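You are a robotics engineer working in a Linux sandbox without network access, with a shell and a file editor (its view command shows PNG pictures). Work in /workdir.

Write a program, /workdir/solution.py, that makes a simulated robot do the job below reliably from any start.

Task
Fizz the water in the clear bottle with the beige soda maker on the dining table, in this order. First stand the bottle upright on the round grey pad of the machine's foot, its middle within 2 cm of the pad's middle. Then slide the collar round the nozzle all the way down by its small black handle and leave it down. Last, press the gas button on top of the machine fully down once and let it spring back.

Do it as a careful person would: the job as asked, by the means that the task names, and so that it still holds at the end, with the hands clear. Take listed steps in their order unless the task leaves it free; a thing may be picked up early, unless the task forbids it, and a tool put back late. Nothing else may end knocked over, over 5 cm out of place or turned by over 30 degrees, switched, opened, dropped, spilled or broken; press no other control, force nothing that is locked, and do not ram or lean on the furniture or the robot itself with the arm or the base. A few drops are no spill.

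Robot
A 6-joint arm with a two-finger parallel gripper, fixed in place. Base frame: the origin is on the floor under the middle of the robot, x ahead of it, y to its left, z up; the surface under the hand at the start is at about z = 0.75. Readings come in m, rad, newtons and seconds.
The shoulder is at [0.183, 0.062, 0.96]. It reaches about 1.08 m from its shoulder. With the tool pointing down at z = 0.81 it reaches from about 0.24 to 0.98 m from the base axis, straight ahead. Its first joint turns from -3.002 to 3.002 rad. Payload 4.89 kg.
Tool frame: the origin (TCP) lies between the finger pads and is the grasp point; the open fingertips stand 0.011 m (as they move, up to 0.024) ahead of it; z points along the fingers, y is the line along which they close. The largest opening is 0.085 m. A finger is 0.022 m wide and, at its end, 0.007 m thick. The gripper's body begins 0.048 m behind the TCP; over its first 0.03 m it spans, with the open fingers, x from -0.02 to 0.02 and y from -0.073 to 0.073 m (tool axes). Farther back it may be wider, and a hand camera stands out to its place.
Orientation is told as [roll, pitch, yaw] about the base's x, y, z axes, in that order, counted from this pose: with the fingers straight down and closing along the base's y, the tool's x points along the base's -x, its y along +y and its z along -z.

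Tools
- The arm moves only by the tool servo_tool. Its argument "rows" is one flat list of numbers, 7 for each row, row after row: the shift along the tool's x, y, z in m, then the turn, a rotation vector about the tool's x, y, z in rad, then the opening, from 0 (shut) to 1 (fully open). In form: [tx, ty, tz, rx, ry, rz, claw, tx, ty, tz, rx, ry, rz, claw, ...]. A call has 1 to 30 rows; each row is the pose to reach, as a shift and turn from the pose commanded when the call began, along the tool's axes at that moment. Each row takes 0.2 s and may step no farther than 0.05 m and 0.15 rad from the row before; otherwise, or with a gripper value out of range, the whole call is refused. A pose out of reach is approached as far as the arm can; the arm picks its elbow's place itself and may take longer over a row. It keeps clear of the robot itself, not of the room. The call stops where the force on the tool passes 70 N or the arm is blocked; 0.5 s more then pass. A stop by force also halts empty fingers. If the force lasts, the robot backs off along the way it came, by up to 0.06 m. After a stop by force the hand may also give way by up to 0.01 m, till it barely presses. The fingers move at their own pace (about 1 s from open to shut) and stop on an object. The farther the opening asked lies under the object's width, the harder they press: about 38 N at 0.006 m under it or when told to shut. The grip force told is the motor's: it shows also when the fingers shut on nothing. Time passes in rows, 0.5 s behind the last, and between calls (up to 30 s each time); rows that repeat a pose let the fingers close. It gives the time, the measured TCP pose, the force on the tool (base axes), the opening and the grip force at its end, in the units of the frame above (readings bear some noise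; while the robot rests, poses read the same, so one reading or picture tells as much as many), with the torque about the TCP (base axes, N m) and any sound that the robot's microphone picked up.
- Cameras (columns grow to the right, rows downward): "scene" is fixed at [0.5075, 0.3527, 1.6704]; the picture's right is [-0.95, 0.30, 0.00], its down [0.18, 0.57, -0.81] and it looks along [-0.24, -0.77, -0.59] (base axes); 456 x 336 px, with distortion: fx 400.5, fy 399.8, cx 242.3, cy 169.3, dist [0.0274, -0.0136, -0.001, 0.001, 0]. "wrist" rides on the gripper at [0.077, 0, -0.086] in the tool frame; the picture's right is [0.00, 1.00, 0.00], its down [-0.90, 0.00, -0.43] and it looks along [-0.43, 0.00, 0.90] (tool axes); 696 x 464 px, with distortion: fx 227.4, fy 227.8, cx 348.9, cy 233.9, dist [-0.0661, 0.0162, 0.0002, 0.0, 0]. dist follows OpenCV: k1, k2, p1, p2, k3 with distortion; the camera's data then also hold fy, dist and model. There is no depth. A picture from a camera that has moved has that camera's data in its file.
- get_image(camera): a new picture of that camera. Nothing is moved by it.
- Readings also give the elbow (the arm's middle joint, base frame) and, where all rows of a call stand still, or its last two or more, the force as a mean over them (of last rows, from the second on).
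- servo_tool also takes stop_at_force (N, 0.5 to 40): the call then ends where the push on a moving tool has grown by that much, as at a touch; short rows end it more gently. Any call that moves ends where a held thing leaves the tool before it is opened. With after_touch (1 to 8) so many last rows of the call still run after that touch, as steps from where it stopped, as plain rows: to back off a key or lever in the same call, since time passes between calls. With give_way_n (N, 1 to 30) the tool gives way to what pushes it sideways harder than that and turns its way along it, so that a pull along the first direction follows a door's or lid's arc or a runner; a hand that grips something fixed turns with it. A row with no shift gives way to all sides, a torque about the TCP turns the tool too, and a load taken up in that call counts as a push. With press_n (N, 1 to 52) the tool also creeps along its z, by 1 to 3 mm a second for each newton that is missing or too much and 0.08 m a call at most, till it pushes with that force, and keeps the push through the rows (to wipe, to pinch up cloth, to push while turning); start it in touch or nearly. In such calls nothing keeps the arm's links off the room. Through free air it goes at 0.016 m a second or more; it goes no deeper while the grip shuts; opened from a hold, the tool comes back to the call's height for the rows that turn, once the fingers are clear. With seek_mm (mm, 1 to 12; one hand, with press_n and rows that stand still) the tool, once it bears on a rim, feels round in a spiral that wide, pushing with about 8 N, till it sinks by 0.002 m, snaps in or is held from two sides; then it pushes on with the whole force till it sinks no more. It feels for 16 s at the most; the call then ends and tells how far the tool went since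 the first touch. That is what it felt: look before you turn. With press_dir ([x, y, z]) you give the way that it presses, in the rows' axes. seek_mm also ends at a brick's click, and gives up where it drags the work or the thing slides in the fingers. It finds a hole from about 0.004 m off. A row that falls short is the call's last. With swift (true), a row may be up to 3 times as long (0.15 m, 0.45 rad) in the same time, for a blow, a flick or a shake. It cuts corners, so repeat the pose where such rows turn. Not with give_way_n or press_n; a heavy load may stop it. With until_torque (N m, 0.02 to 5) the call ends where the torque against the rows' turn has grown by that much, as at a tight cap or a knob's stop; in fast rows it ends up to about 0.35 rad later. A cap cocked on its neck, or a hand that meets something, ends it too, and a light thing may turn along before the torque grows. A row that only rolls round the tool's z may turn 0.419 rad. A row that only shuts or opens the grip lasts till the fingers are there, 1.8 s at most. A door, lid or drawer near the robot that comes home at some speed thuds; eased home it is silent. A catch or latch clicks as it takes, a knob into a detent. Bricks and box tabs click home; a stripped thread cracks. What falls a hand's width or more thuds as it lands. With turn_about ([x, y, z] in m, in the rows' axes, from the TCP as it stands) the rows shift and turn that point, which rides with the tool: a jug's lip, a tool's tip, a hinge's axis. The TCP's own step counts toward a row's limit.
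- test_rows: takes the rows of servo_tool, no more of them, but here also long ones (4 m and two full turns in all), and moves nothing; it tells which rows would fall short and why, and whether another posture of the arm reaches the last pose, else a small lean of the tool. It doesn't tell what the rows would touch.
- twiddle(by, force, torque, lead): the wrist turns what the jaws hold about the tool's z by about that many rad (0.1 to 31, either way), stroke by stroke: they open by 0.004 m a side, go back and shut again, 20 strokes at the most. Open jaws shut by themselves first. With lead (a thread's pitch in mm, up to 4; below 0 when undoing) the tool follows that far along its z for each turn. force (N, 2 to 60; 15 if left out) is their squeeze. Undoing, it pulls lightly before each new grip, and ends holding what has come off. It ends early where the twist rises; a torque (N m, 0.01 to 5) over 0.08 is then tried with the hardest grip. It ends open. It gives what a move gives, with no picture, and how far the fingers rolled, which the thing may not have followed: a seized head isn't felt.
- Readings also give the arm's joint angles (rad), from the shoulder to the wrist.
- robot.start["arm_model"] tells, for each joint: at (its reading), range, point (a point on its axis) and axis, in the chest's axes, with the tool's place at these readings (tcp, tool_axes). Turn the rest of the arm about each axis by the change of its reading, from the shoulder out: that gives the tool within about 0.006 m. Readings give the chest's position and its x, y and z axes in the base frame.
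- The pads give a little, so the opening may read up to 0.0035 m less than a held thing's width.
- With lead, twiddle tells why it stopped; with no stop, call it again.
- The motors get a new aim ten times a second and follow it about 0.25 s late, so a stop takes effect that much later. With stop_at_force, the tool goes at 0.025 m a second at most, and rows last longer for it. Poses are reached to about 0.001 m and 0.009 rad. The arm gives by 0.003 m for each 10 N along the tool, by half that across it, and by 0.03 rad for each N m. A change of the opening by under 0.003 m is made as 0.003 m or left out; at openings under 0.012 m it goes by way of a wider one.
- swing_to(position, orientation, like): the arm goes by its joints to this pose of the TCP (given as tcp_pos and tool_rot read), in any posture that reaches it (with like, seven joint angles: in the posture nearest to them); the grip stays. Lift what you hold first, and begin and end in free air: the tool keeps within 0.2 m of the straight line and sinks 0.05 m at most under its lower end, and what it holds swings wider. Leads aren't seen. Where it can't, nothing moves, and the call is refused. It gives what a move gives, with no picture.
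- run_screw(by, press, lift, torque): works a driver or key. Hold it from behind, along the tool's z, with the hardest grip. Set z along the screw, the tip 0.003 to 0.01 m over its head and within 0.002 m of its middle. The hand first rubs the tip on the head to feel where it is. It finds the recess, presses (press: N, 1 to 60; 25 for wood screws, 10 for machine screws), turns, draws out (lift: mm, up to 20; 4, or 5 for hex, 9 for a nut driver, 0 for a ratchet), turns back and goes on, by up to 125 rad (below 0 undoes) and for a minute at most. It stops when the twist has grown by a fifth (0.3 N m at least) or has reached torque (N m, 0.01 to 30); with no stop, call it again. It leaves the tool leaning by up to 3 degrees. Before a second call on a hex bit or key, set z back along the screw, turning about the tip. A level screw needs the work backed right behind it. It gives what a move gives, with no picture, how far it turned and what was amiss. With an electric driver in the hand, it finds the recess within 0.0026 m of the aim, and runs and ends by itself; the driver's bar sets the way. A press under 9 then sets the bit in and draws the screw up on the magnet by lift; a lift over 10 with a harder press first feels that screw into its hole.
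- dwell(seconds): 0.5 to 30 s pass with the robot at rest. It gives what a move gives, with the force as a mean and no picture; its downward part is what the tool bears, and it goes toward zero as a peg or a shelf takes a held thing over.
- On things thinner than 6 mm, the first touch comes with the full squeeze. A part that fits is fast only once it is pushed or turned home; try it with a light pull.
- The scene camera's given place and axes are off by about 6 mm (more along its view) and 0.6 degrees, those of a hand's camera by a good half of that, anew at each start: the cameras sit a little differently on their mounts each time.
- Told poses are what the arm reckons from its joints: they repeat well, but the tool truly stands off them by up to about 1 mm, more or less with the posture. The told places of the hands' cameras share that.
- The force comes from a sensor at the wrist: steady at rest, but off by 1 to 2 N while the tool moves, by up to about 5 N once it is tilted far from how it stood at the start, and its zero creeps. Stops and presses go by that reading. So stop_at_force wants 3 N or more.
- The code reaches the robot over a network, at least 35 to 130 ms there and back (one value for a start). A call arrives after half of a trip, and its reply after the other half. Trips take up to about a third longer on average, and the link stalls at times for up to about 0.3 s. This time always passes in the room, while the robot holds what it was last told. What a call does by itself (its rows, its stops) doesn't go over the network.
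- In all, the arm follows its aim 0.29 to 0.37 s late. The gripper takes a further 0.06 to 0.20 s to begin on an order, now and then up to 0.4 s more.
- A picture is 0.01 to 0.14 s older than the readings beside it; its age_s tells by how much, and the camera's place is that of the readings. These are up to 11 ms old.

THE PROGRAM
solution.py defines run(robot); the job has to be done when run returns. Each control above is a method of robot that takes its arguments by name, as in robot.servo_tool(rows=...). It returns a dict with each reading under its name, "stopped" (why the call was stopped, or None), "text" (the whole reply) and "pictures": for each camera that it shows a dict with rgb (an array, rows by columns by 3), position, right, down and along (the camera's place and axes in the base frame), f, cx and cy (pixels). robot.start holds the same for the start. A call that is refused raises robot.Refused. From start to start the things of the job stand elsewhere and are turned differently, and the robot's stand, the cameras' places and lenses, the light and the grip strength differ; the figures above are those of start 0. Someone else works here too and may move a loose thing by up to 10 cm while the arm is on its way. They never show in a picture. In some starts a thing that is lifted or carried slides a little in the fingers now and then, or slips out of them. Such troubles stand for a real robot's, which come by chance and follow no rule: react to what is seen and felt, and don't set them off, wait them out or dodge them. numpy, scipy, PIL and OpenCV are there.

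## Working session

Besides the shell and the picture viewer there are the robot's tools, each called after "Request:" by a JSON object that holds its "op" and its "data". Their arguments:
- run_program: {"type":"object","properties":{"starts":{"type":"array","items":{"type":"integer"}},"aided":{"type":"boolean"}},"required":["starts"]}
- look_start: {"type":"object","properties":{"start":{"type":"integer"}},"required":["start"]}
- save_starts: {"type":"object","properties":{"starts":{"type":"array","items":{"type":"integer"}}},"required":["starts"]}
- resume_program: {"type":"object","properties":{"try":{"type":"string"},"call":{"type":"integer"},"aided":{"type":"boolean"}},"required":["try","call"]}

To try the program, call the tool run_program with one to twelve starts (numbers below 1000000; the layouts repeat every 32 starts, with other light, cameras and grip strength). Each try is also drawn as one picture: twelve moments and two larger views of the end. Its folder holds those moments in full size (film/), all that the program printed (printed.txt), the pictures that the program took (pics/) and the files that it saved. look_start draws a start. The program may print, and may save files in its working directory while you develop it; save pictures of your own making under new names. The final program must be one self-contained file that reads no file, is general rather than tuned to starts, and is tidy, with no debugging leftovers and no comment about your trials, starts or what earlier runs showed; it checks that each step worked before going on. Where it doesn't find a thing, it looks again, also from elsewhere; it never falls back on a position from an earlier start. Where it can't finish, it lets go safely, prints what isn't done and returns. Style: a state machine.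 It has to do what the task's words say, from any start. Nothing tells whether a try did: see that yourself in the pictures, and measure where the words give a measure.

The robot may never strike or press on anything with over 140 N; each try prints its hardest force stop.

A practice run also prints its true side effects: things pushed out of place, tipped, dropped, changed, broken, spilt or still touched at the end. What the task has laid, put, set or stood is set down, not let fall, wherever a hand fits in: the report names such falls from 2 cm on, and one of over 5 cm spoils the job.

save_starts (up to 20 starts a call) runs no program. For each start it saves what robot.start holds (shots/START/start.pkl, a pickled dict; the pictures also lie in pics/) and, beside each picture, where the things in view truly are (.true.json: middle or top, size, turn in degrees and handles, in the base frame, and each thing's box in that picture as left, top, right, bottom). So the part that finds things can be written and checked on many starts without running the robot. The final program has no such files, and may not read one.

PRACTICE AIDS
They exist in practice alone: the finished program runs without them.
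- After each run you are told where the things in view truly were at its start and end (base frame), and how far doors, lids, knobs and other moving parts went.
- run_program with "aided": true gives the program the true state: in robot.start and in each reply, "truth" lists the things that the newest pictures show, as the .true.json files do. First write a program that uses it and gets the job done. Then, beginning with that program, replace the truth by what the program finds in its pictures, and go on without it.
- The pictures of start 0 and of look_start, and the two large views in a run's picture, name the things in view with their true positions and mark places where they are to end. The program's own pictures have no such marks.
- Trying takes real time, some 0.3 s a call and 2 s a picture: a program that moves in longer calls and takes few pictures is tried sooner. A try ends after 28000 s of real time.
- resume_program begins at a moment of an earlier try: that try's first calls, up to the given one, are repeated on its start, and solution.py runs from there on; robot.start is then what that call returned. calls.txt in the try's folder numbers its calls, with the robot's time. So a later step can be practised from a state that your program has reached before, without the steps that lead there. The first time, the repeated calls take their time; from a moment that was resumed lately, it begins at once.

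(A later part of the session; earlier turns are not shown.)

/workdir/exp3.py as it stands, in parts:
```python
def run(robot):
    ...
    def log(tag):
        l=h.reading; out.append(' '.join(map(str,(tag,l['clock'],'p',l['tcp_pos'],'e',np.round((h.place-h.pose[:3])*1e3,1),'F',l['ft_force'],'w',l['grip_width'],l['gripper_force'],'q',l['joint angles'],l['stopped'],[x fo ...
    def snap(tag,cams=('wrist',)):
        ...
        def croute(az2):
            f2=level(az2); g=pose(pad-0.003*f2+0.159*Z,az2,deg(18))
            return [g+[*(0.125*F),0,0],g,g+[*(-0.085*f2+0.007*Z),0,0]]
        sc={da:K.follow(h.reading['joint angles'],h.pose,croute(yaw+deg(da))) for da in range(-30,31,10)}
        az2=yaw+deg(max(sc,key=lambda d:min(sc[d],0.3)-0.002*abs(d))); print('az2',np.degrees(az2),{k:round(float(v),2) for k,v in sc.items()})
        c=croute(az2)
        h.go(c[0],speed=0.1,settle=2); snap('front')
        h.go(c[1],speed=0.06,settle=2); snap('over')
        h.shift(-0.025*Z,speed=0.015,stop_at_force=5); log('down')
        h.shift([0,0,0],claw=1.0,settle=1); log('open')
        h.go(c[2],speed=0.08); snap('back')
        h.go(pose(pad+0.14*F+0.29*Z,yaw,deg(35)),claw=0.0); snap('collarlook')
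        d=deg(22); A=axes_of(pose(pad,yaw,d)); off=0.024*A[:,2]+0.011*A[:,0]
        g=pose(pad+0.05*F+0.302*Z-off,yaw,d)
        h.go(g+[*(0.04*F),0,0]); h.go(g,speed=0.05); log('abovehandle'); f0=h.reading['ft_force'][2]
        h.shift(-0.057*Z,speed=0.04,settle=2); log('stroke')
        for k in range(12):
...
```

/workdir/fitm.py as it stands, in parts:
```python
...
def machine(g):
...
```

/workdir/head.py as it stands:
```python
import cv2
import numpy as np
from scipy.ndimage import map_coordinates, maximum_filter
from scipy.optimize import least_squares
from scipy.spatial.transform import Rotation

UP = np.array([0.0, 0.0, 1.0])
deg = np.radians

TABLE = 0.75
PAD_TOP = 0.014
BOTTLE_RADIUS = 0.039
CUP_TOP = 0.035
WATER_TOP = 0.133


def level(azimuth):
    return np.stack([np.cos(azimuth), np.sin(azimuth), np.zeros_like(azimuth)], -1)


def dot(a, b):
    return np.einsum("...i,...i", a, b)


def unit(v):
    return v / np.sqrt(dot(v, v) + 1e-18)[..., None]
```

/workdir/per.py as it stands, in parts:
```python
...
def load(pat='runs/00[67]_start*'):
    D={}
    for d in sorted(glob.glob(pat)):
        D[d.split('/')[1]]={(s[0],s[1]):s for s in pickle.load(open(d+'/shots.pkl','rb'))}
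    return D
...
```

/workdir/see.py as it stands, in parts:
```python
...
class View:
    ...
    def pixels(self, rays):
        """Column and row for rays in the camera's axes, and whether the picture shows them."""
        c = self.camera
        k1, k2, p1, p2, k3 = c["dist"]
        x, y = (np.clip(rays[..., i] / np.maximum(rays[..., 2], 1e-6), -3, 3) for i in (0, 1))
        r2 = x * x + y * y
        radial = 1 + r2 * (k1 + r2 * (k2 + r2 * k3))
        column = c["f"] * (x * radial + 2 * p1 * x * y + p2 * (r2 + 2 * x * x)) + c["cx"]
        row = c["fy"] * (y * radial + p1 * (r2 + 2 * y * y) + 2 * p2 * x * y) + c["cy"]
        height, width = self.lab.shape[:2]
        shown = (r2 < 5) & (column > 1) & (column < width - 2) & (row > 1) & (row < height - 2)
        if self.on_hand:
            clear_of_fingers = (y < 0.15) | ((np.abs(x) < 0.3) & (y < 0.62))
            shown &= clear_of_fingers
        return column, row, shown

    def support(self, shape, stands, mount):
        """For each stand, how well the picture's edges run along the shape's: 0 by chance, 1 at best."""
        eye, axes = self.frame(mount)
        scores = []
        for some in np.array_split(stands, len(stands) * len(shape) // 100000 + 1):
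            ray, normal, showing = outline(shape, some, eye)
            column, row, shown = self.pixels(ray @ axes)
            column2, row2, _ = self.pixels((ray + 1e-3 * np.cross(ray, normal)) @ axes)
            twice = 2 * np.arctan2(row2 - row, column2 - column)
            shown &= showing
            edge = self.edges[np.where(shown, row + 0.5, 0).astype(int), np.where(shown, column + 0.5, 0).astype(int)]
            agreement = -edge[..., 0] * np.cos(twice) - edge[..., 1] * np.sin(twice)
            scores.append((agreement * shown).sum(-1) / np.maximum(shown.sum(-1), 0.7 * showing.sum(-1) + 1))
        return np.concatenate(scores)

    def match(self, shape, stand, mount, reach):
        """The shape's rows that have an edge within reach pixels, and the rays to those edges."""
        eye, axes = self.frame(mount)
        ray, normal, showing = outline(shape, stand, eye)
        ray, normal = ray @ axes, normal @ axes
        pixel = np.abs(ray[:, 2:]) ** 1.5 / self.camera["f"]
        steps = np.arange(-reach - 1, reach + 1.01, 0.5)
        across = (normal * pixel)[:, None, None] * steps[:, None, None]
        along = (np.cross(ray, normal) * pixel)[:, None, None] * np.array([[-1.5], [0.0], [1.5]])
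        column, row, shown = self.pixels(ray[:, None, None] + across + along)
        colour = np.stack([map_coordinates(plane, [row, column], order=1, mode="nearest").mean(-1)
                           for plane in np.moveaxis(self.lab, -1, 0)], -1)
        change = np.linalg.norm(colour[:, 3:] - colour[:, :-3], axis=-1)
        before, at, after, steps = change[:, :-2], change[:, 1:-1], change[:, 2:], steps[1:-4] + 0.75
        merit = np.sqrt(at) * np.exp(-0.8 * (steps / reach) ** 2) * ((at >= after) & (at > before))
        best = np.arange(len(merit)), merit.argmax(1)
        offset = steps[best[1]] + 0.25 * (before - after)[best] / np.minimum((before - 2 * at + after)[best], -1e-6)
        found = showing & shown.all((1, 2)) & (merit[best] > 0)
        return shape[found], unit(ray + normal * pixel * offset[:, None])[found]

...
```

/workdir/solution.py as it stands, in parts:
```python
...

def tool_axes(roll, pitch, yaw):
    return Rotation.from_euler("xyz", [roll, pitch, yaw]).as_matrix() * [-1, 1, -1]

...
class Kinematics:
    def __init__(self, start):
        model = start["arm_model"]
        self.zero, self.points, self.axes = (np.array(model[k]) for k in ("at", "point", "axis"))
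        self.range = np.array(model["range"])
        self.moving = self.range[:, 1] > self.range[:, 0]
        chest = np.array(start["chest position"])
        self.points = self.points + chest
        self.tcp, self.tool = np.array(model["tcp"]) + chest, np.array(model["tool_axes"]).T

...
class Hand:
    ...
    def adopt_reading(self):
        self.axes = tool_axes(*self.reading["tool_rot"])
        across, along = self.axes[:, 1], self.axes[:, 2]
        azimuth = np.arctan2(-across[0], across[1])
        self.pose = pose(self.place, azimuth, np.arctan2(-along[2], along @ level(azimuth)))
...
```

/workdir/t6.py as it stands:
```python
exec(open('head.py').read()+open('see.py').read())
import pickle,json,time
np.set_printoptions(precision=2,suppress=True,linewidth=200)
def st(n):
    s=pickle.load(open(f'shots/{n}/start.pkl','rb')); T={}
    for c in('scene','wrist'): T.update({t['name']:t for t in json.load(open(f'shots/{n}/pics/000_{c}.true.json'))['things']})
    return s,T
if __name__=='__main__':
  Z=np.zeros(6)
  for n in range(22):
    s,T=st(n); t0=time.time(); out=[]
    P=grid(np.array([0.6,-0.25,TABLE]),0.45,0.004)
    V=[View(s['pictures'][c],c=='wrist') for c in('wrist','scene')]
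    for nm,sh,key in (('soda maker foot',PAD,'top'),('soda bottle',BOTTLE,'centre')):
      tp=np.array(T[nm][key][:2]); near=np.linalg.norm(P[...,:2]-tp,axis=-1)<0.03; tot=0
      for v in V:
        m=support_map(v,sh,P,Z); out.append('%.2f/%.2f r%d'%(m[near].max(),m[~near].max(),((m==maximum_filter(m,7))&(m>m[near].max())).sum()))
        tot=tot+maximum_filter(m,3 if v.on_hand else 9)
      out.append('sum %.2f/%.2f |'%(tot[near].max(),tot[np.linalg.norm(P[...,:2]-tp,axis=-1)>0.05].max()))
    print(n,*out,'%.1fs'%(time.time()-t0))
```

View /workdir/v/a.png

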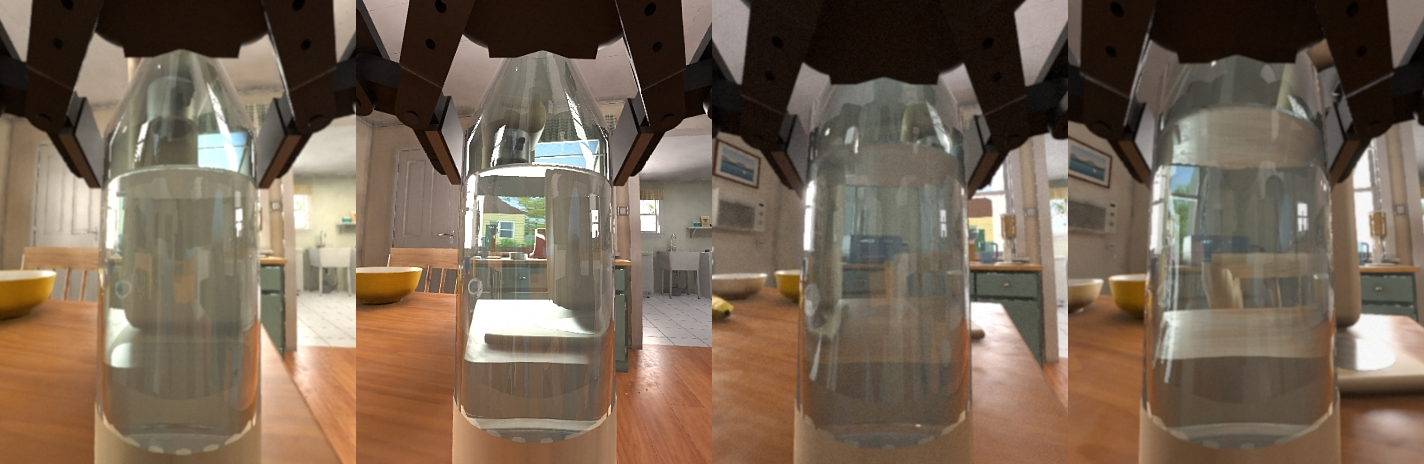

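```bash
cd /workdir && cat exp4.py; ls runs | tail -5; for d in $(ls -d runs/00[89]* runs/01* 2>/dev/null | head -2); do echo $d; head -c 2500 $d/printed.txt; done; cat t3.py; grep -E "^(lift|front|over|down) " runs/007_start3/log.txt | cut -c1-110;  grep -h "short" runs/007_start13/log.txt | head -1 | cut -c150-700
```

```text
def run(robot):
    h=Hand(robot); Z=UP; res={}
    def test(route,roll):
        flip=np.diag([-1,-1,1]) if roll else np.eye(3)
        rows=[[*h.axes.T@(p[:3]-h.pose[:3]),*Rotation.from_matrix(h.axes.T@axes_of(p)@flip).as_rotvec(),1.0] for p in route]
        return robot.test_rows(rows=np.ravel(rows).tolist())
    def grid(tag,roll,dip):
        print(tag)
        for b in [(0.34,-0.15),(0.37,-0.22),(0.4,-0.227),(0.43,-0.12),(0.56,-0.07),(0.432,-0.371)]:
            o=[]
            for az in range(-40,-101,-10):
                f=level(deg(az)); B=np.r_[b,0.75]
                r=test([pose(B-0.08*f+0.3*Z,deg(az),deg(dip+12)),pose(B-0.08*f+0.147*Z,deg(az),deg(dip)),pose(B+0.132*Z,deg(az),deg(dip))],roll)
                res[tag,b,az]=r['text']
                t=r['text']; o.append('%d:%s'%(az,'body' if "robot's body" in t else 'lim' if 'joint' in t else 'short' if 'short by' in t else 'OK'))
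            print('  ',b,*o)
    p=pose([0.45,-0.15,1.3],deg(-75),deg(50))
    h.go(p); print(h.reading['joint angles'])
    grid('natural',0,18)
    q=np.array(h.reading['joint angles'])
    for tag,roll,dip in [('flip-below',0,18),('flip-above',1,5)]:
        R=axes_of(p)@(np.diag([-1,-1,1]) if roll else np.eye(3))
        like=q+[0,0.3,0,-0.6,-2.2,0,0 if roll else -np.pi]; like[5]=-q[5]
        try:
            r=robot.swing_to(position=p[:3].tolist(),orientation=Rotation.from_matrix(R*[-1,1,-1]).as_euler('xyz').tolist(),like=like.tolist())
            print(r['clock'],r['joint angles'],r['stopped'],r['tcp_pos'])
            h.reading=r; h.axes=R; grid(tag,roll,dip)
        except robot.Refused as e: print('refused',e)
    pickle.dump(res,open('res.pkl','wb'))
007_start5
007_start6
007_start7
007_start9
008_start0
runs/008_start0
[-0.393, -0.356, 0.0, 1.714, 1.822, 2.105, 0.789]
natural
   (0.34, -0.15) -40:short -50:short -60:body -70:body -80:body -90:body -100:body
   (0.37, -0.22) -40:short -50:body -60:body -70:body -80:body -90:body -100:body
   (0.4, -0.227) -40:short -50:body -60:body -70:body -80:body -90:body -100:body
   (0.43, -0.12) -40:body -50:body -60:body -70:body -80:body -90:body -100:body
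   (0.56, -0.07) -40:OK -50:OK -60:body -70:body -80:body -90:body -100:OK
   (0.432, -0.371) -40:body -50:body -60:lim -70:OK -80:OK -90:OK -100:body
6.5 [-0.394, -0.356, 0.0, 1.714, 1.822, 2.105, 0.787] None [0.4501, -0.1503, 1.3001]
flip-below
   (0.34, -0.15) -40:short -50:short -60:body -70:body -80:body -90:body -100:body
   (0.37, -0.22) -40:short -50:body -60:body -70:body -80:body -90:body -100:body
   (0.4, -0.227) -40:short -50:body -60:body -70:body -80:body -90:body -100:body
   (0.43, -0.12) -40:body -50:body -60:body -70:body -80:body -90:body -100:body
   (0.56, -0.07) -40:OK -50:OK -60:body -70:body -80:body -90:body -100:OK
   (0.432, -0.371) -40:body -50:body -60:lim -70:OK -80:OK -90:OK -100:body
12.5 [-0.394, -0.36, 0.0, 1.719, 1.834, 2.101, -2.361] None [0.4502, -0.1502, 1.3001]
flip-above
   (0.34, -0.15) -40:lim -50:body -60:body -70:body -80:body -90:body -100:body
   (0.37, -0.22) -40:lim -50:lim -60:body -70:body -80:body -90:body -100:body
   (0.4, -0.227) -40:lim -50:body -60:body -70:body -80:body -90:body -100:body
   (0.43, -0.12) -40:body -50:body -60:body -70:body -80:body -90:body -100:lim
   (0.56, -0.07) -40:lim -50:body -60:body -70:body -80:body -90:body -100:OK
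   (0.432, -0.371) -40:lim -50:lim -60:lim -70:lim -80:body -90:body -100:body
from motion import *
import time
d=pickle.load(open('shots/0/start.pkl','rb')); K=Kinematics(d); K.range[5,1]=2.52
Z=UP
def route(b,az,dip):
    f=level(az); h=0.132+0.035*(dip-deg(18))
    return [pose(b-0.10*f+0.44*Z,az,deg(60)),pose(b-0.09*f+(h+0.09)*Z,az,deg(42)),pose(b-0.04*f+(h+0.03)*Z,az,dip+deg(6)),pose(b-0.003*f+h*Z,az,dip)]
p0=pose([0.487, -0.2536, 1.1999],deg(-115),deg(55)); q0=[-0.529, -0.019, 0.0, 1.571, 1.616, 2.175, 1.459]
t=time.time()
for b in [(0.33,-0.15),(0.34,-0.22),(0.36,-0.13),(0.37,-0.22),(0.4,-0.227),(0.43,-0.12),(0.429,-0.195),(0.48,0.02),(0.56,-0.07),(0.76,-0.276),(0.85,-0.3),(0.432,-0.371),(0.386,-0.244)]:
    o=[]
    for dip in [18,23,28,33]:
        sc={az:K.follow(q0,p0,route(np.r_[b,0.75],deg(az),deg(dip))) for az in range(-120,-29,5)}
        a=max(sc,key=sc.get); o.append('%d: az %d %.2f'%(dip,a,sc[a]))
    print(b,*o,sep=' | ')
print(time.time()-t)
lift 23.9 p [0.5406, -0.2729, 0.9081] e [ 0.6 -0.7 -0.9] F [3.1, 5.3, -4.6] w 0.0789 25.0 q [-0.476, 0.723, 0.
front 26.9 p [0.439, -0.3011, 0.9095] e [ 0.8 -0.4  0.5] F [3.3, 6.2, -4.7] w 0.078 23.2 q [-0.719, 0.714, 0.0
over 31.3 p [0.4814, -0.4173, 0.9102] e [0.4 0.9 1.2] F [1.2, 9.5, -1.9] w 0.0763 23.8 q [-0.874, 0.723, 0.0, 
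down 33.1 p [0.4808, -0.4175, 0.9065] e [0. 0. 0.] F [2.0, 7.8, -4.7] w 0.0763 23.2 q [-0.874, 0.735, 0.0, 2.2
 of reach, approached as far as the arm can: row 5 (row 5: the arm would meet the robot's body; short by 0.014 m and 0.035 rad)"]
```

```bash
cd /workdir && python t3.py; python - <<'E'
import pickle
r=pickle.load(open('/workdir/runs/008_start0/res.pkl','rb'))
for k in [('natural',(0.432,-0.371),-70),('natural',(0.432,-0.371),-60),('natural',(0.34,-0.15),-40)]: print(repr(r[k])[:600])
from t6 import st
print([tuple(st(n)[1]['soda bottle']['centre'][:2]) for n in range(22)])
E
```

```text
(0.33, -0.15) | 18: az -75 -0.04 | 23: az -80 -0.03 | 28: az -80 0.01 | 33: az -85 0.05
(0.34, -0.22) | 18: az -80 0.01 | 23: az -85 0.08 | 28: az -85 0.07 | 33: az -90 0.12
(0.36, -0.13) | 18: az -70 -0.02 | 23: az -70 0.01 | 28: az -75 0.05 | 33: az -80 0.08
(0.37, -0.22) | 18: az -80 0.06 | 23: az -80 0.11 | 28: az -85 0.12 | 33: az -85 0.16
(0.4, -0.227) | 18: az -75 0.13 | 23: az -75 0.14 | 28: az -80 0.19 | 33: az -80 0.20
(0.43, -0.12) | 18: az -60 0.10 | 23: az -60 0.11 | 28: az -65 0.15 | 33: az -65 0.16
(0.429, -0.195) | 18: az -70 0.15 | 23: az -70 0.17 | 28: az -75 0.18 | 33: az -75 0.23
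(0.48, 0.02) | 18: az -40 0.13 | 23: az -40 0.18 | 28: az -40 0.18 | 33: az -45 0.23
(0.56, -0.07) | 18: az -45 0.30 | 23: az -45 0.32 | 28: az -45 0.33 | 33: az -45 0.34
(0.76, -0.276) | 18: az -55 0.37 | 23: az -55 0.37 | 28: az -55 0.37 | 33: az -55 0.37
(0.85, -0.3) | 18: az -30 0.36 | 23: az -30 0.36 | 28: az -30 0.36 | 33: az -30 0.36
(0.432, -0.371) | 18: az -80 0.35 | 23: az -80 0.35 | 28: az -80 0.36 | 33: az -80 0.38
(0.386, -0.244) | 18: az -80 0.12 | 23: az -80 0.16 | 28: az -80 0.16 | 33: az -85 0.21
6.429579019546509
'every row is in reach'
'would fall short: row 2, 3 (row 2: joint 4 at its end (1 is at the shoulder); short by 0.005 m and 0.017 rad; another posture of the arm reaches the last pose)'
"would fall short: row 1, 2, 3 (row 1: the arm can't take that pose from this posture; short by 0.077 m and 0.175 rad; no clear posture reaches the last pose from here; it does with the tool turned by [-0.122, 0.105, -0.506] rad about the base axes)"
[(0.4, -0.227), (0.484, -0.251), (0.684, -0.264), (0.541, -0.275), (0.637, -0.242), (0.538, -0.248), (0.53, -0.178), (0.464, -0.183), (0.585, -0.228), (0.429, -0.195), (0.666, -0.282), (0.398, -0.251), (0.561, -0.068), (0.4, -0.226), (0.447, -0.262), (0.759, -0.276), (0.565, -0.14), (0.441, -0.242), (0.639, -0.303), (0.572, -0.09), (0.613, -0.2), (0.551, -0.222)]
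```

```bash
cd /workdir && cat > main.py <<'E'
"""Fizzes the water: stands the bottle on the soda maker's pad, slides the collar down, presses the button.

The machine and the bottle are found by laying models of their edges over the pictures. The job is a
state machine: each state of Job does one step, checks it, and returns the state that comes next.
"""
from collections import Counter

import cv2
import numpy as np
from scipy.ndimage import map_coordinates, maximum_filter
from scipy.optimize import least_squares
from scipy.spatial.transform import Rotation

UP = np.array([0.0, 0.0, 1.0])
deg = np.radians

TABLE = 0.75

# The machine, from the point on the table under the pad's middle: x toward its front, z up.
PAD_TOP = 0.014
FOOT_FRONT, FOOT_BACK, FOOT_SIDE = 0.058, -0.153, 0.062
HANDLE_PUSH, HANDLE_TOP, COLLAR_TRAVEL = 0.049, 0.295, 0.05
BUTTON_MIDDLE, BUTTON_TOP = -0.0225, 0.391
MACHINE_BOXES = np.array([[(-0.153, -0.056, 0.0), (-0.058, 0.056, 0.385)],
                          [(-0.153, -0.056, 0.324), (0.038, 0.056, 0.391)],
                          [(-0.03, -0.03, 0.272), (0.06, 0.03, 0.324)]])

# The hand, in the tool's axes: balls (x, y, z, radius) that fill it, and the shut fingertips' end.
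HAND_BALLS = np.array([(0, 0.046, 0, 0.012), (0, -0.046, 0, 0.012), (0, 0.058, -0.055, 0.02),
                       (0, -0.058, -0.055, 0.02), (0, 0, -0.11, 0.058), (0.08, 0.03, -0.09, 0.025),
                       (0.08, -0.03, -0.09, 0.025), (0, 0, -0.2, 0.07)])
TIP_LENGTH, TIP_HALF_WIDTH = 0.024, 0.011
WRIST_FOLD = 2.52           # folded farther, the hand meets the forearm

TRAVEL_HEIGHT = 0.45        # over the table; clears the machine
GRIP_HEIGHT = 0.132         # over the bottle's base, with the hand at its flattest
GRIP_DIPS = deg([18, 23, 28, 33])
GRIP_WIDTHS = 0.072, 0.083
CARRY_HEIGHT = 0.027        # the bottle then passes midway between the pad and the collar
GATE = 0.11                 # this far before the pad, the bottle is just clear of the foot
CENTRED = 0.006
MOST_PUSH = 52.0

MACHINE_SEEN, BOTTLE_SEEN, RIM_SEEN, HANDLE_SEEN = 0.55, 0.42, 0.33, 0.3
MOST_VISITS = 10


def level(azimuth):
    return np.stack([np.cos(azimuth), np.sin(azimuth), np.zeros_like(azimuth)], -1)


def dot(a, b):
    return np.einsum("...i,...i", a, b)


def length(v):
    return np.sqrt(dot(v, v) + 1e-18)


def unit(v):
    return v / length(v)[..., None]


# ---------------------------------------------------------------- shapes
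# A shape is a table of edge points. Each row holds the point, the edge's direction, the side
# that faces outward, the edge's rounding, and how well the line of sight has to graze that
# side for the edge to show (-1: it always shows).

def line(start, end, outward, count, rounding, graze=0.7):
    return np.array([[*(start + (end - start) * t), *unit(end - start), *unit(np.array(outward)), rounding, graze]
                     for t in (np.arange(count) + 0.5) / count])


def arc(radius, height, count, half_angle=np.pi):
    return np.array([[*(radius * level(a) + height * UP), *level(a + np.pi / 2), *level(a), 0.0, -1.0]
                     for a in half_angle * ((2 * np.arange(count) + 1) / count - 1)])


def box(low, high, rounding, sides, counts):
    low, high = np.array(low) + rounding, np.array(high) - rounding
    return np.vstack([line(np.where(np.array(side) > 0, high, low), np.where(np.array(side) < 0, low, high),
                           side, counts[side.index(0)], rounding) for side in sides])


def flanks(radius, bottom, top, count):
    return np.vstack([line(bottom * UP, top * UP, (0, side, 0), count, radius, -1.0) for side in (-1, 1)])


PAD = arc(0.0433, PAD_TOP, 28)
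FOOT = np.vstack([
    box((-0.14, -0.0613, 0), (0.0555, 0.0613, 0.011), 0, [(1, 0, -1), (0, 1, -1), (0, -1, -1)], (14, 10, 0)),
    box((-0.04, -0.0613, 0), (0.0555, 0.0613, 0.011), 0, [(1, 0, 1), (0, 1, 1), (0, -1, 1)], (8, 10, 0))])
COLUMN = box((-0.1523, -0.0555, 0.02), (-0.058, 0.0555, 0.27), 0.024,
             [(1, 1, 0), (1, -1, 0), (-1, 1, 0), (-1, -1, 0)], (0, 0, 14))
HEAD = box((-0.1535, -0.0553, 0.324), (0.0375, 0.0553, 0.3854), 0.0227,
           [(-1, 0, 1), (0, 1, 1), (0, -1, 1), (1, 1, 0), (1, -1, 0), (1, 0, -1), (1, 0, 1)], (12, 5, 2))
BUTTON = box((-0.0384, -0.0191, 0.385), (-0.0043, 0.0191, 0.391), 0,
             [(1, 0, 1), (-1, 0, 1), (0, 1, 1), (0, -1, 1), (1, 0, -1), (0, 1, -1), (0, -1, -1)], (5, 5, 0))
HANDLE = box((0.036, -0.0139, 0.286), (0.0584, 0.0139, 0.293), 0,
             [(1, 0, -1), (0, 1, 1), (0, -1, 1), (0, 1, -1), (0, -1, -1)], (4, 8, 0))
MACHINE = np.vstack([PAD, FOOT, COLUMN, HEAD, BUTTON])

# The bottle stands in an opaque cup. Its origin is under its middle, x toward the camera.
CUP_RIM = arc(0.041, 0.0357, 16, deg(70))
CUP = np.vstack([CUP_RIM, arc(0.0405, 0.0043, 16, deg(80)), flanks(0.0406, 0.007, 0.033, 7)])
BOTTLE = np.vstack([CUP, flanks(0.039, 0.04, 0.155, 8), arc(0.0384, 0.1354, 16)])


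def outline(shape, stands, eye):
    """Sight lines from the eye to the shape's edges, the normals across them, and which edges show.

    A stand is (x, y, z, yaw), or (x, y, z) for a round thing, which is turned to face the eye.
    """
    offset = stands[..., None, :3] - eye
    yaw = stands[..., 3:] if stands.shape[-1] == 4 else np.arctan2(-offset[..., 1], -offset[..., 0])
    ahead, left = level(yaw), level(yaw + np.pi / 2)
    point, along, outward = (v[:, :1] * ahead + v[:, 1:2] * left + v[:, 2:] * UP
                             for v in np.split(shape[:, :9], 3, axis=1))
    point = point + offset
    normal = np.cross(along, point)
    sine = np.minimum(shape[:, 9] / length(normal), 0.9)[..., None]
    normal = unit(normal) * np.where(dot(normal, outward) < 0, -1, 1)[..., None]
    normal = normal * np.sqrt(1 - sine ** 2) - sine * unit(point - dot(point, along)[..., None] * along)
    return unit(point + shape[:, 9:10] * normal), normal, dot(normal, outward) > shape[:, 10]


# ---------------------------------------------------------------- seeing

class Camera:
    """One of the robot's cameras. Its mount is how far it is shifted and turned off its told place."""

    def __init__(self, robot, name, mount_spread):
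        self.robot, self.name, self.mount_spread = robot, name, np.repeat(mount_spread, 3)
        self.mount = np.zeros(6)

    def look(self):
        return View(self, self.robot.get_image(camera=self.name)["pictures"][self.name])


class View:
    """A picture, ready to be compared with shapes."""

    def __init__(self, camera, picture):
        self.camera, self.picture, self.on_hand = camera, picture, camera.name == "wrist"
        self.axes = Rotation.from_matrix(np.transpose([picture[k] for k in ("right", "down", "along")])).as_matrix()
        smooth = cv2.GaussianBlur(np.float32(picture["rgb"]) / 255, (0, 0), 0.7)
        self.lab = cv2.cvtColor(smooth, cv2.COLOR_RGB2Lab) * np.float32([1.0, 1.5, 1.5])
        down, right = np.gradient(self.lab, axis=(0, 1))
        doubled_angle = np.dstack([dot(down, down) - dot(right, right), -2 * dot(right, down)])
        strength = dot(right, right) + dot(down, down)
        self.edges = cv2.GaussianBlur(doubled_angle / (strength + 1.5 ** 2)[..., None], (0, 0), 0.8)

    def frame(self):
        shift, turn = np.split(self.camera.mount, 2)
        return self.picture["position"] + self.axes @ shift, self.axes @ Rotation.from_rotvec(turn).as_matrix()

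    def pixels(self, rays):
        """Column and row for rays in the camera's axes, and whether the picture shows them."""
        lens = self.picture
        k1, k2, p1, p2, k3 = lens["dist"]
        x, y = (np.clip(rays[..., i] / np.maximum(rays[..., 2], 1e-6), -3, 3) for i in (0, 1))
        r2 = x * x + y * y
        radial = 1 + r2 * (k1 + r2 * (k2 + r2 * k3))
        column = lens["f"] * (x * radial + 2 * p1 * x * y + p2 * (r2 + 2 * x * x)) + lens["cx"]
        row = lens["fy"] * (y * radial + p1 * (r2 + 2 * y * y) + 2 * p2 * x * y) + lens["cy"]
        height, width = self.lab.shape[:2]
        shown = (r2 < 5) & (column > 1) & (column < width - 2) & (row > 1) & (row < height - 2)
        if self.on_hand:
            clear_of_fingers = (y < 0.15) | ((np.abs(x) < 0.3) & (y < 0.62))
            shown &= clear_of_fingers
        return column, row, shown

    def support(self, shape, stands):
        """For each stand, how well the picture's edges run along the shape's: 0 by chance, 1 at best."""
        eye, axes = self.frame()
        flat, scores = stands.reshape(-1, stands.shape[-1]), []
        for some in np.array_split(flat, len(flat) * len(shape) // 100000 + 1):
            ray, normal, showing = outline(shape, some, eye)
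            column, row, shown = self.pixels(ray @ axes)
            next_column, next_row, _ = self.pixels((ray + 1e-3 * np.cross(ray, normal)) @ axes)
            twice = 2 * np.arctan2(next_row - row, next_column - column)
            shown &= showing
            edge = self.edges[np.int32(shown * (row + 0.5)), np.int32(shown * (column + 0.5))]
            agreement = edge[..., 0] * np.cos(twice) + edge[..., 1] * np.sin(twice)
            scores.append((agreement * shown).sum(-1) / np.maximum(shown.sum(-1), 0.7 * showing.sum(-1) + 1))
        return np.concatenate(scores).reshape(stands.shape[:-1])

    def match(self, shape, stand, reach):
        """The shape's rows that have an edge within reach pixels, and the rays to those edges."""
        eye, axes = self.frame()
        ray, normal, showing = outline(shape, stand, eye)
        ray, normal = ray @ axes, normal @ axes
        pixel = np.abs(ray[:, 2:]) ** 1.5 / self.picture["f"]
        steps = np.arange(-reach - 1, reach + 1.01, 0.5)
        across = (normal * pixel)[:, None, None] * steps[:, None, None]
        along = (np.cross(ray, normal) * pixel)[:, None, None] * np.array([[-1.5], [0.0], [1.5]])
        column, row, shown = self.pixels(ray[:, None, None] + across + along)
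        colour = np.stack([map_coordinates(plane, [row, column], order=1, mode="nearest").mean(-1)
                           for plane in np.moveaxis(self.lab, -1, 0)], -1)
        change = length(colour[:, 3:] - colour[:, :-3])
        before, at, after, steps = change[:, :-2], change[:, 1:-1], change[:, 2:], steps[1:-4] + 0.75
        merit = np.sqrt(at) * np.exp(-0.8 * (steps / reach) ** 2) * ((at >= after) & (at > before))
        best = np.arange(len(merit)), merit.argmax(1)
        offset = steps[best[1]] + 0.25 * (before - after)[best] / np.minimum((before - 2 * at + after)[best], -1e-6)
        found = showing & shown.all((1, 2)) & (merit[best] > 0)
        return shape[found], unit(ray + normal * pixel * offset[:, None])[found]

    def misfit(self, shape, rays, stand):
        eye, axes = self.frame()
        return dot(outline(shape, stand, eye)[1] @ axes, rays) * self.picture["f"]


def fit(views, shape, stand, spread, reach, calibrate=False):
    """Draws the shape onto one camera's pictures and returns its stand.

    The spread is the leeway of each number of the stand. With calibrate, the camera's mount is fitted too.
    """
    camera = views[0].camera

    def apply(change):
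        if calibrate:
            camera.mount = change[len(stand):] * camera.mount_spread
        return stand + change[:len(stand)] * spread

    def misses(change):
        moved = apply(change)
        return np.concatenate([view.misfit(*edges, moved) for view, edges in zip(views, matches)] + [0.5 * change])

    change = np.zeros(len(stand) + 6 * calibrate)
    for pixels in np.r_[np.geomspace(reach, 2.5, 6), 2.5]:
        matches = [view.match(shape, apply(change), pixels) for view in views]
        change = least_squares(misses, change, loss="cauchy", f_scale=pixels / 5).x
    return apply(change)


def grid(middle, reach):
    """Stands round the middle one, shifted over the table in steps of 4 mm."""
    ticks = np.arange(-reach, reach + 0.002, 0.004)
    stands = np.tile(middle, (len(ticks), len(ticks), 1))
    stands[..., :2] += np.dstack(np.meshgrid(ticks, ticks))
    return stands


def candidates(views, shape, places, count):
    """The places of a grid where the pictures agree best on a round shape."""
    total = np.zeros(places.shape[:2])
    for view in views:
        eye, axes = view.frame()
        shown = view.pixels((places + 0.04 * UP - eye) @ axes)[2]
        scores = np.zeros_like(total)
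        scores[shown] = view.support(shape, places[shown])
        total += 0.2 * scores + maximum_filter(scores, 3 if view.on_hand else 9)
    top = total == maximum_filter(total, 9)
    return places[top][np.argsort(-total[top])[:count]]


def spot_machine(hand_view, scene_view):
    """The machine's rough stand anywhere in the arm's reach, or None."""
    views = hand_view, scene_view
    pads = candidates(views, PAD, grid(np.array([0.55, -0.1, TABLE]), 0.64), 6)
    stands = [np.r_[pad, yaw] for pad in pads for yaw in deg(np.arange(0, 360, 4))]
    merit = sum(view.support(MACHINE, np.array([grid(stand, 0.004 if view.on_hand else 0.016) for stand in stands]))
                .max((1, 2)) for view in views)
    stand = fit([hand_view], MACHINE, stands[merit.argmax()], [0.01, 0.01, 0, 0.1], 4)
    return stand if hand_view.support(MACHINE, stand) > MACHINE_SEEN else None


def spot_bottle(views, places):
    """The bottle's place within a grid, measured in the first view, or None."""
    place = candidates(views, BOTTLE, places, 1)[0]
    for shape, reach in ((BOTTLE, 6), (CUP, 3)):
        place = fit(views[:1], shape, place, [0.02, 0.02, 0], reach)
    return place if views[0].support(BOTTLE, place) > BOTTLE_SEEN else None


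# ---------------------------------------------------------------- moving
# A pose of the hand is (x, y, z, azimuth, dip): the fingers point along the azimuth, dipped
# below the level, and close sideways.

def tool_axes(roll, pitch, yaw):
    return Rotation.from_euler("xyz", [roll, pitch, yaw]).as_matrix() * [-1, 1, -1]


def axes_of(pose):
    return tool_axes(0.0, pose[4] - np.pi / 2, pose[3])


def facing(place, azimuth, back, height, dip):
    """The pose that faces a place from so far back and so high over it."""
    return np.r_[place[:3] - back * level(azimuth) + height * UP, azimuth, dip]


def approach_route(bottle, azimuth, dip):
    """From above down to the grip. A steeper hand grips higher, so that its palm clears the shoulder."""
    height = GRIP_HEIGHT + 0.035 * (dip - GRIP_DIPS[0])
    return [facing(bottle, azimuth, 0.10, TRAVEL_HEIGHT, deg(60)),
            facing(bottle, azimuth, 0.09, height + 0.16, deg(52)),
            facing(bottle, azimuth, 0.09, height + 0.09, deg(42)),
            facing(bottle, azimuth, 0.04, height + 0.03, dip + deg(6)),
            facing(bottle, azimuth, 0.004, height, dip)]


def fill_in(route):
    poses = []
    for start, goal in zip(route, route[1:]):
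        count = int(max(length((goal - start)[:3]) / 0.04, length((goal - start)[3:]) / 0.15)) + 1
        poses.extend(np.linspace(start, goal, count + 1)[1:])
    return poses


class Arm:
    """The arm's joints, for choosing among routes."""

    def __init__(self, start):
        model, chest = start["arm_model"], np.array(start["chest position"])
        self.zero, self.axes, self.range = (np.array(model[k]) for k in ("at", "axis", "range"))
        self.points, self.tcp, self.tool = model["point"] + chest, model["tcp"] + chest, np.array(model["tool_axes"]).T
        self.range[5, 1] = WRIST_FOLD
        self.moving = self.range[:, 1] > self.range[:, 0]

    def forward(self, joints):
        turns = Rotation.from_rotvec(self.axes * (joints - self.zero)[:, None]).as_matrix()
        turned, shift, points, axes = np.eye(3), np.zeros(3), [], []
        for point, axis, turn in zip(self.points, self.axes, turns):
            points.append(turned @ point + shift)
            axes.append(turned @ axis)
            shift, turned = shift + turned @ (point - turn @ point), turned @ turn
        return turned @ self.tcp + shift, turned @ self.tool, np.array(points), np.array(axes)

    def slack(self, joints, poses):
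        """The least angle that any joint has left on the way through the poses."""
        joints, least = np.array(joints), np.inf
        for pose in poses:
            for _ in range(8):
                tcp, tool, points, axes = self.forward(joints)
                miss = np.r_[pose[:3] - tcp, Rotation.from_matrix(axes_of(pose) @ tool.T).as_rotvec()]
                if np.abs(miss).max() < 1e-3:
                    break
                jacobian = np.vstack([np.cross(axes, tcp - points).T, axes.T])
                joints += jacobian.T @ np.linalg.solve(jacobian @ jacobian.T + 1e-4 * np.eye(6), miss)
            else:
                return -1.0
            least = min(least, np.minimum(joints - self.range[:, 0], self.range[:, 1] - joints)[self.moving].min())
        return least


class Hand:
    """Moves the hand in straight, eased lines and keeps track of the pose last commanded."""

    def __init__(self, robot):
        self.robot, self.reading, self.claw = robot, robot.start, 1.0
        self.adopt_reading()

    @property
    def place(self):
        return np.array(self.reading["tcp_pos"])

    @property
    def upthrust(self):
        return self.reading["ft_force"][2]

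    def adopt_reading(self):
        self.axes = tool_axes(*self.reading["tool_rot"])
        across, along = self.axes[:, 1], self.axes[:, 2]
        azimuth = np.arctan2(-across[0], across[1])
        self.pose = np.r_[self.place, azimuth, np.arctan2(-along[2], along @ level(azimuth))]

    def rows(self, poses):
        return np.concatenate([np.r_[(pose - self.pose)[:3] @ self.axes,
                                     Rotation.from_matrix(self.axes.T @ axes_of(pose)).as_rotvec(),
                                     self.claw] for pose in poses]).tolist()

    def reaches(self, route):
        return "fall short" not in self.robot.test_rows(rows=self.rows(route))["text"]

    def go(self, goal, speed=0.2, settle=0, **guard):
        """Returns whether the hand got there, neither stopped nor short of reach."""
        span = goal - self.pose
        count = int(1.5 * max(length(span[:3]), 0.3 * length(span[3:])) / (0.2 * speed)) + 1
        share = np.r_[np.linspace(0, 1, count + 1)[1:], np.ones(settle)]
        poses = self.pose + np.outer(share ** 2 * (3 - 2 * share), span)
        for some in np.split(poses, range(30, len(poses), 30)):
            self.reading = self.robot.servo_tool(rows=self.rows(some), **guard)
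            if self.reading["stopped"] or "out of reach" in self.reading["text"]:
                self.adopt_reading()
                return False
            self.pose, self.axes = some[-1], axes_of(some[-1])
        return True

    def shift(self, by, **how):
        return self.go(self.pose + np.r_[by, 0, 0], **how)

    def set_claw(self, claw):
        self.claw = claw
        self.go(self.pose, settle=2)

    def push_down(self, stroke, is_home):
        """Pushes down by the stroke, then on in small steps until the hand stands still and is_home().

        Yields each reading on the way to is_home, and never pushes harder than MOST_PUSH.
        """
        unloaded, stalls = self.upthrust, 0
        free = self.shift(-stroke * UP, speed=0.03, settle=2)
        sounds = self.reading["text"]
        for _ in range(16):
            if not free or self.upthrust - unloaded > MOST_PUSH or (stalls >= 2 and is_home(sounds)):
                break
            height = self.place[2]
            free = self.shift(-0.003 * UP, speed=0.03, settle=2)
            stalls = stalls + 1 if height - self.place[2] < 0.0006 else 0
            sounds += self.reading["text"]
        return stalls > 0 and is_home(sounds)


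# ---------------------------------------------------------------- the job

class CannotFinish(Exception):
    pass


class Job:
    def __init__(self, robot):
        self.hand, self.arm = Hand(robot), Arm(robot.start)
        self.wrist, self.scene = Camera(robot, "wrist", (0.0035, 0.005)), Camera(robot, "scene", (0.008, 0.012))
        self.home = self.hand.pose
        self.machine = self.bottle = self.overview = None
        self.way_back = []          # poses that lead from where the hand is to the travel height
        self.hold = None            # the held bottle's base: how far ahead of the hand, and how far below
        self.empty_upthrust = 0.0
        self.placed = self.lowered = self.pressed = False

    def undone(self):
        steps = {"the bottle does not stand on the pad": self.placed, "the collar is not down": self.lowered,
                 "the gas button is not pressed": self.pressed}
        return [step for step, done in steps.items() if not done]

    # Places round the machine

    @property
    def azimuth(self):
        """The direction in which a hand faces the machine's front."""
        return self.machine[3] % (2 * np.pi) - np.pi

    @property
    def machine_axes(self):
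        return Rotation.from_rotvec(self.machine[3] * UP).as_matrix()

    def local(self, places):
        return (places - self.machine[:3]) @ self.machine_axes

    def over_foot(self, places, margin=0.0):
        x, y, _ = np.moveaxis(self.local(places), -1, 0)
        return (x > FOOT_BACK - margin) & (x < FOOT_FRONT + margin) & (np.abs(y) < FOOT_SIDE + margin)

    def standing_room(self, middle, reach):
        """A grid of places for the bottle's base, on the table or on the machine's foot."""
        places = grid(middle[:3], reach)
        places[..., 2] = self.machine[2] + PAD_TOP * self.over_foot(places)
        return places

    def clearance(self, poses):
        """The least gap between the hand and the machine."""
        balls = self.local(np.array([pose[:3] + HAND_BALLS[:, :3] @ axes_of(pose).T for pose in poses]))
        return min((length(balls - np.clip(balls, *corners)) - HAND_BALLS[:, 3]).min() for corners in MACHINE_BOXES)

    def best_route(self, routes):
        """The route that best keeps the joints off their ends and the hand off the machine."""
        def merit(route):
            poses = fill_in([self.hand.pose, *route])
            azimuth, dip = route[-1][3:]
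            return (min(self.arm.slack(self.hand.reading["joint angles"], poses), 0.2)
                    + 20 * min(self.clearance(poses) - 0.012, 0) - 0.05 * abs(azimuth - self.azimuth) - 0.5 * dip)

        for route in sorted(routes, key=merit, reverse=True)[:12]:
            if self.clearance(fill_in(route)) > 0 and self.hand.reaches(route):
                return route
        raise CannotFinish("the arm has no clear way with the bottle")

    # Small acts

    def travel(self, goal, **how):
        if not self.hand.go(goal, **how) and self.hand.reading["stopped"]:
            raise CannotFinish("the arm met something on its way")

    def withdraw(self):
        """Backs away from the bottle or the machine, up to the travel height."""
        while self.way_back:
            self.hand.go(self.way_back.pop(), speed=0.06 if len(self.way_back) > 2 else 0.2)
        if self.hand.claw < 1:
            self.hand.set_claw(1.0)

    def lookouts(self):
        """Takes the hand to one high viewpoint after another."""
        for change in [(0, 0, 0, 0, 0), (0.1, 0.1, -0.07, -0.6, -0.3), (0.2, -0.05, -0.07, 0, -0.2),
                       (0.25, 0.2, -0.07, -1.0, -0.4), (0.1, 0.25, -0.07, 0, -0.3)]:
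            self.travel(self.home + change)
            yield self.wrist.look()

    def machine_has_moved(self, views):
        stands = grid(self.machine, 0.12)
        support = sum(view.support(MACHINE, stands) for view in views)
        return length(stands.reshape(-1, 4)[support.argmax()] - self.machine) > 0.007

    def held_base(self):
        return self.hand.place + self.hold[0] * level(self.hand.pose[3]) - self.hold[1] * UP

    def sag(self):
        """How far the cup's rim is seen below where the hold puts it; infinite if it isn't seen."""
        sags = np.arange(-0.008, 0.02, 0.0005)
        sideways = np.outer(np.linspace(-0.002, 0.002, 5), level(self.hand.pose[3] + np.pi / 2))
        support = self.wrist.look().support(CUP_RIM, self.held_base() + sideways - sags[:, None, None] * UP).max(1)
        return sags[support.argmax()] if support.max() > RIM_SEEN else np.inf

    def grips_bottle(self):
        return GRIP_WIDTHS[0] < self.hand.reading["grip_width"] < GRIP_WIDTHS[1]

    def bears_bottle(self):
        return self.empty_upthrust - self.hand.upthrust > 3.5

    def carrying_pose(self, x, y, azimuth):
        """The hand's pose with the bottle carried over this place of the machine's frame."""
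        base = self.machine[:3] + self.machine_axes @ [x, y, CARRY_HEIGHT]
        return facing(base, azimuth, *self.hold, self.hand.pose[4])

    def put_down(self):
        """Lowers the bottle till it stands, lets go of it and backs away."""
        if self.bears_bottle():
            self.hand.shift(-(CARRY_HEIGHT + 0.025) * UP, speed=0.015, stop_at_force=5)
        self.hand.set_claw(1.0)
        self.bottle, self.hold = self.held_base(), None
        self.way_back = approach_route(self.bottle, *self.hand.pose[3:])[:-1]
        self.withdraw()

    def fingertip_pose(self, ahead, height, dip):
        """The pose with the shut fingertips' lower edge at this place in the machine's middle plane."""
        pose = facing(self.machine, self.azimuth, ahead, height, dip)
        return pose - np.r_[axes_of(pose) @ [TIP_HALF_WIDTH, 0, TIP_LENGTH], 0, 0]

    # States

    def find_machine(self):
        self.withdraw()
        for self.overview in self.lookouts():
            self.machine = spot_machine(self.overview, self.scene.look())
            if self.machine is not None:
                return self.measure_machine
        raise CannotFinish("the soda maker is nowhere to be seen")

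    def measure_machine(self):
        """Views from several sides give the machine's stand and, with it, how the cameras really sit."""
        views, scene_view = [self.overview], self.scene.look()
        for azimuth in self.azimuth + deg([45, 0, -45]):
            self.travel(facing(self.machine, azimuth, 0.13, TRAVEL_HEIGHT, deg(55)))
            views.append(self.wrist.look())
        rough = np.r_[self.machine[:2], TABLE, self.machine[3]]
        self.machine = fit(views, MACHINE, rough, [0.02, 0.02, 0.001, 0.1], 10, calibrate=True)
        if min(view.support(MACHINE, self.machine) for view in views) < MACHINE_SEEN:
            return self.find_machine
        fit([scene_view], MACHINE, self.machine, [0, 0, 0, 0], 12, calibrate=True)
        return self.inspect if self.placed else self.find_bottle

    def find_bottle(self):
        self.withdraw()
        for view in self.lookouts():
            self.bottle = spot_bottle([view, self.scene.look()], self.standing_room(self.machine, 0.56))
            if self.bottle is not None:
                return self.approach
        raise CannotFinish("no upright bottle is to be seen")

    def approach(self):
        """Comes down on the bottle in stages, and looks at it afresh at each."""
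        self.withdraw()
        azimuth, dip = self.best_route([approach_route(self.bottle, azimuth, dip) for dip in GRIP_DIPS
                                        for azimuth in self.azimuth + deg(np.arange(-50, 51, 5))])[-1][3:]
        for stage in range(4):
            goal = approach_route(self.bottle, azimuth, dip)[stage]
            arrived = self.hand.go(goal, speed=(0.2, 0.15, 0.1, 0.07)[stage])
            self.way_back.append(goal)
            view = self.wrist.look()
            if stage == 0 and self.machine_has_moved([view, self.scene.look()]):
                return self.find_machine
            seen = spot_bottle([view], self.standing_room(self.bottle, 0.128))
            if not arrived or seen is None or length((seen - self.bottle)[:2]) > (0.012 if stage else 0.03):
                return self.find_bottle
            self.bottle = seen
        if not self.hand.go(approach_route(self.bottle, azimuth, dip)[-1], speed=0.04, settle=2):
            return self.find_bottle
        return self.grip

    def grip(self):
        offset = self.bottle - self.hand.place
        self.hold, self.empty_upthrust = np.array([offset @ level(self.hand.pose[3]), -offset[2]]), self.hand.upthrust
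        if abs(self.sag()) > 0.006:
            self.hold = None
            return self.find_bottle
        self.hand.set_claw(0.0)
        return self.carry if self.grips_bottle() else self.regrip

    def carry(self):
        """Takes the bottle to the gate and in over the pad, and checks the hold after each leg."""
        x, y, _ = self.local(self.held_base())
        if self.over_foot(self.held_base()):
            lift, way_in = [(x, y)], [(0.0, 0.0)]
        else:
            lift = [(x, y)] + ([(GATE, y)] if x < GATE else [])
            way_in = [(ahead, 0.0) for ahead in np.linspace(GATE, 0, 4)]
        lift = [self.carrying_pose(*place, self.hand.pose[3]) for place in lift]
        route = self.best_route([lift + [self.carrying_pose(*place, azimuth) for place in way_in]
                                 for azimuth in self.azimuth + deg(np.arange(-30, 31, 5))])
        for leg, goal in enumerate(route):
            guard = {"stop_at_force": 6} if leg > len(lift) else {}
            arrived = self.hand.go(goal, speed=0.06, settle=2, **guard)
            if not (arrived and self.grips_bottle() and self.bears_bottle() and abs(self.sag()) < 0.006):
                return self.regrip
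            if leg == len(lift) and self.machine_has_moved([self.scene.look()]):
                self.put_down()
                return self.find_machine
        return self.stand_bottle

    def regrip(self):
        """The bottle has slid or slipped: it is set down where it stands safely, to be taken afresh."""
        base = self.held_base()
        x = self.local(base)[0]
        if self.grips_bottle() and self.over_foot(base, 0.045) and x > 0.02:
            self.hand.shift(0.008 * UP, speed=0.03)
            self.hand.shift(((GATE if x > FOOT_FRONT else 0) - x) * self.machine_axes[:, 0], speed=0.04, settle=2)
        self.put_down()
        return self.inspect if self.over_foot(self.bottle) else self.find_bottle

    def stand_bottle(self):
        self.put_down()
        return self.inspect

    def inspect(self):
        """Sees from the front how far the job has come, and picks the next step by that."""
        self.withdraw()
        self.way_back = [facing(self.machine, self.azimuth, 0.15, TRAVEL_HEIGHT, deg(55))]
        self.travel(self.way_back[0])
        self.travel(facing(self.machine, self.azimuth, 0.15, 0.36, deg(45)))
        view = self.wrist.look()
        if self.machine_has_moved([view]):
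            return self.find_machine
        self.machine = fit([view], MACHINE, self.machine, [0.002, 0.002, 0, 0.01], 5)
        self.bottle = spot_bottle([view], self.standing_room(self.machine, 0.1))
        drops = np.arange(-0.006, COLLAR_TRAVEL + 0.008, 0.0005)
        support = view.support(HANDLE, self.machine - np.outer(drops, [0, 0, 1, 0]))
        drop = drops[support.argmax()]
        if support.max() > HANDLE_SEEN:
            self.lowered = self.lowered and drop > COLLAR_TRAVEL - 0.005
        off_middle = np.inf if self.bottle is None else length((self.bottle - self.machine[:3])[:2])
        self.placed = off_middle < (0.018 if self.lowered else CENTRED)
        if not self.placed:
            if self.lowered or self.pressed:
                raise CannotFinish("the bottle is no longer seen on the pad")
            return self.find_bottle if self.bottle is None else self.approach
        if self.pressed:
            return None
        return self.press_button if self.lowered else self.lower_collar

    def lower_collar(self):
        """The shut fingertips come in level over the handle and push it down to its stop."""
        dip = deg(22)
        before, over = (self.fingertip_pose(ahead, HANDLE_TOP + 0.007, dip) for ahead in (0.1, HANDLE_PUSH))
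        bottom = self.fingertip_pose(HANDLE_PUSH, HANDLE_TOP - COLLAR_TRAVEL, dip)[2]
        self.hand.set_claw(0.0)
        self.travel(before, speed=0.15)
        self.way_back.append(before)
        if self.hand.go(over, speed=0.04, settle=2):
            self.lowered = self.hand.push_down(over[2] - bottom, lambda _: self.hand.place[2] < bottom + 0.005)
            self.hand.go(np.r_[self.hand.place + 0.008 * UP, over[3:]], speed=0.04)
        self.hand.shift(0.05 * self.machine_axes[:, 0], speed=0.08)
        return self.inspect

    def press_button(self):
        """One straight push from above, till the button has clicked and gives no more."""
        self.withdraw()
        self.hand.set_claw(0.0)
        above, near = (facing(self.machine, self.azimuth, BUTTON_MIDDLE, BUTTON_TOP + TIP_LENGTH + gap, deg(90))
                       for gap in (0.06, 0.006))
        if not (self.hand.go(above) and self.hand.go(near, speed=0.05, settle=2)):
            raise CannotFinish("the hand doesn't get over the button")
        self.way_back = [facing(self.machine, self.azimuth, 0.15, TRAVEL_HEIGHT + 0.02, deg(55)), above]
        self.pressed = self.hand.push_down(0.012, lambda sounds: "click" in sounds)
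        self.hand.go(self.way_back.pop(), speed=0.06)
        if not self.pressed:
            raise CannotFinish("the button was pushed, but not felt and heard to go home")
        return self.inspect

    def leave(self):
        """Sets down what is still held and takes the hand clear."""
        if self.hold is not None:
            self.regrip()
        self.withdraw()
        self.hand.go(self.home)


def run(robot):
    job, visits = Job(robot), Counter()
    state = job.find_machine
    try:
        while state:
            visits[state] += 1
            if visits[state] > MOST_VISITS:
                raise CannotFinish(f"the step {state.__name__} keeps failing")
            print(state.__name__)
            state = state()
    except (CannotFinish, robot.Refused) as reason:
        print(f"Stopped: {reason}.")
    job.leave()
    print("Not done: " + "; ".join(job.undone()) + "." if job.undone() else "The water is fizzed.")
E
cat > dev.py <<'E'


# ---- development wrapper
_run = run
def run(robot):
    import pickle, sys, builtins
    log = open('log.txt', 'w'); shots = []; tr = {}
    def L(*a): builtins.print(*a, file=log, flush=True)
    names = []
    globals()['print'] = lambda *a: (L('==', *a), names.append(' '.join(map(str, a))))
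    def note(r):
        t = r.get('truth')
        if t:
            t = t.get('things', t) if isinstance(t, dict) else t
            tr.update({x['name']: x for x in t})
    class R:
        start = robot.start; Refused = robot.Refused
        def get_image(s, camera):
            r = robot.get_image(camera=camera); note(r); b = tr.get('soda bottle', {})
            shots.append((names[-1], camera, r['pictures'][camera], dict(tr), J[0].hand.reading['tcp_pos'], J[0].hold))
            L('  pic', len(shots) - 1, camera, b.get('centre', ''), b.get('tilt', '')); return r
        def test_rows(s, rows):
            r = robot.test_rows(rows=rows); L('  test', r['text'][:150]); return r
        def servo_tool(s, **k):
            r = robot.servo_tool(**k); note(r)
            L('  mv', r['clock'], r['tcp_pos'], 'F', r['ft_force'], 'w', r['grip_width'], r['gripper_force'], 'q5 %.2f' % r['joint angles'][5], r['stopped'] or '', *[x[:200] for x in r['text'].split('\n') if 'heard' in x or 'short' in x])
            return r
    J = []; init = Job.__init__
    def i2(s, r): J.append(s); init(s, r)
    Job.__init__ = i2
    sup = View.support
    def s2(s, shape, stands):
        o = sup(s, shape, stands); nm = [k for k in ('MACHINE', 'BOTTLE', 'CUP_RIM', 'HANDLE', 'PAD') if globals()[k] is shape][0]
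        if o.size and (o.ndim == 0 or nm in ('CUP_RIM', 'HANDLE') or (nm == 'MACHINE' and o.ndim == 2)):
            k = o.argmax(); far = length(stands.reshape(-1, stands.shape[-1]) - stands.reshape(-1, stands.shape[-1])[k]) > (0.02 if nm == 'MACHINE' else 0.007)
            L('    sup', nm, s.camera.name, '%.2f' % o.max(), '/%.2f' % o.ravel()[far].max() if far.any() else '', np.round(stands.reshape(-1, stands.shape[-1])[k], 4), np.unravel_index(k, o.shape)[0] if o.ndim else '')
        return o
    View.support = s2
    try: _run(R())
    finally:
        builtins.print(' > '.join(names))
        pickle.dump((shots, J[0].machine, J[0].wrist.mount, J[0].scene.mount), open('shots.pkl', 'wb'))
E
cat main.py dev.py > solution.py; python -c "import solution"; python -m pyflakes main.py 2>/dev/null; wc main.py
```

```text
  710  4020 34151 main.py
```

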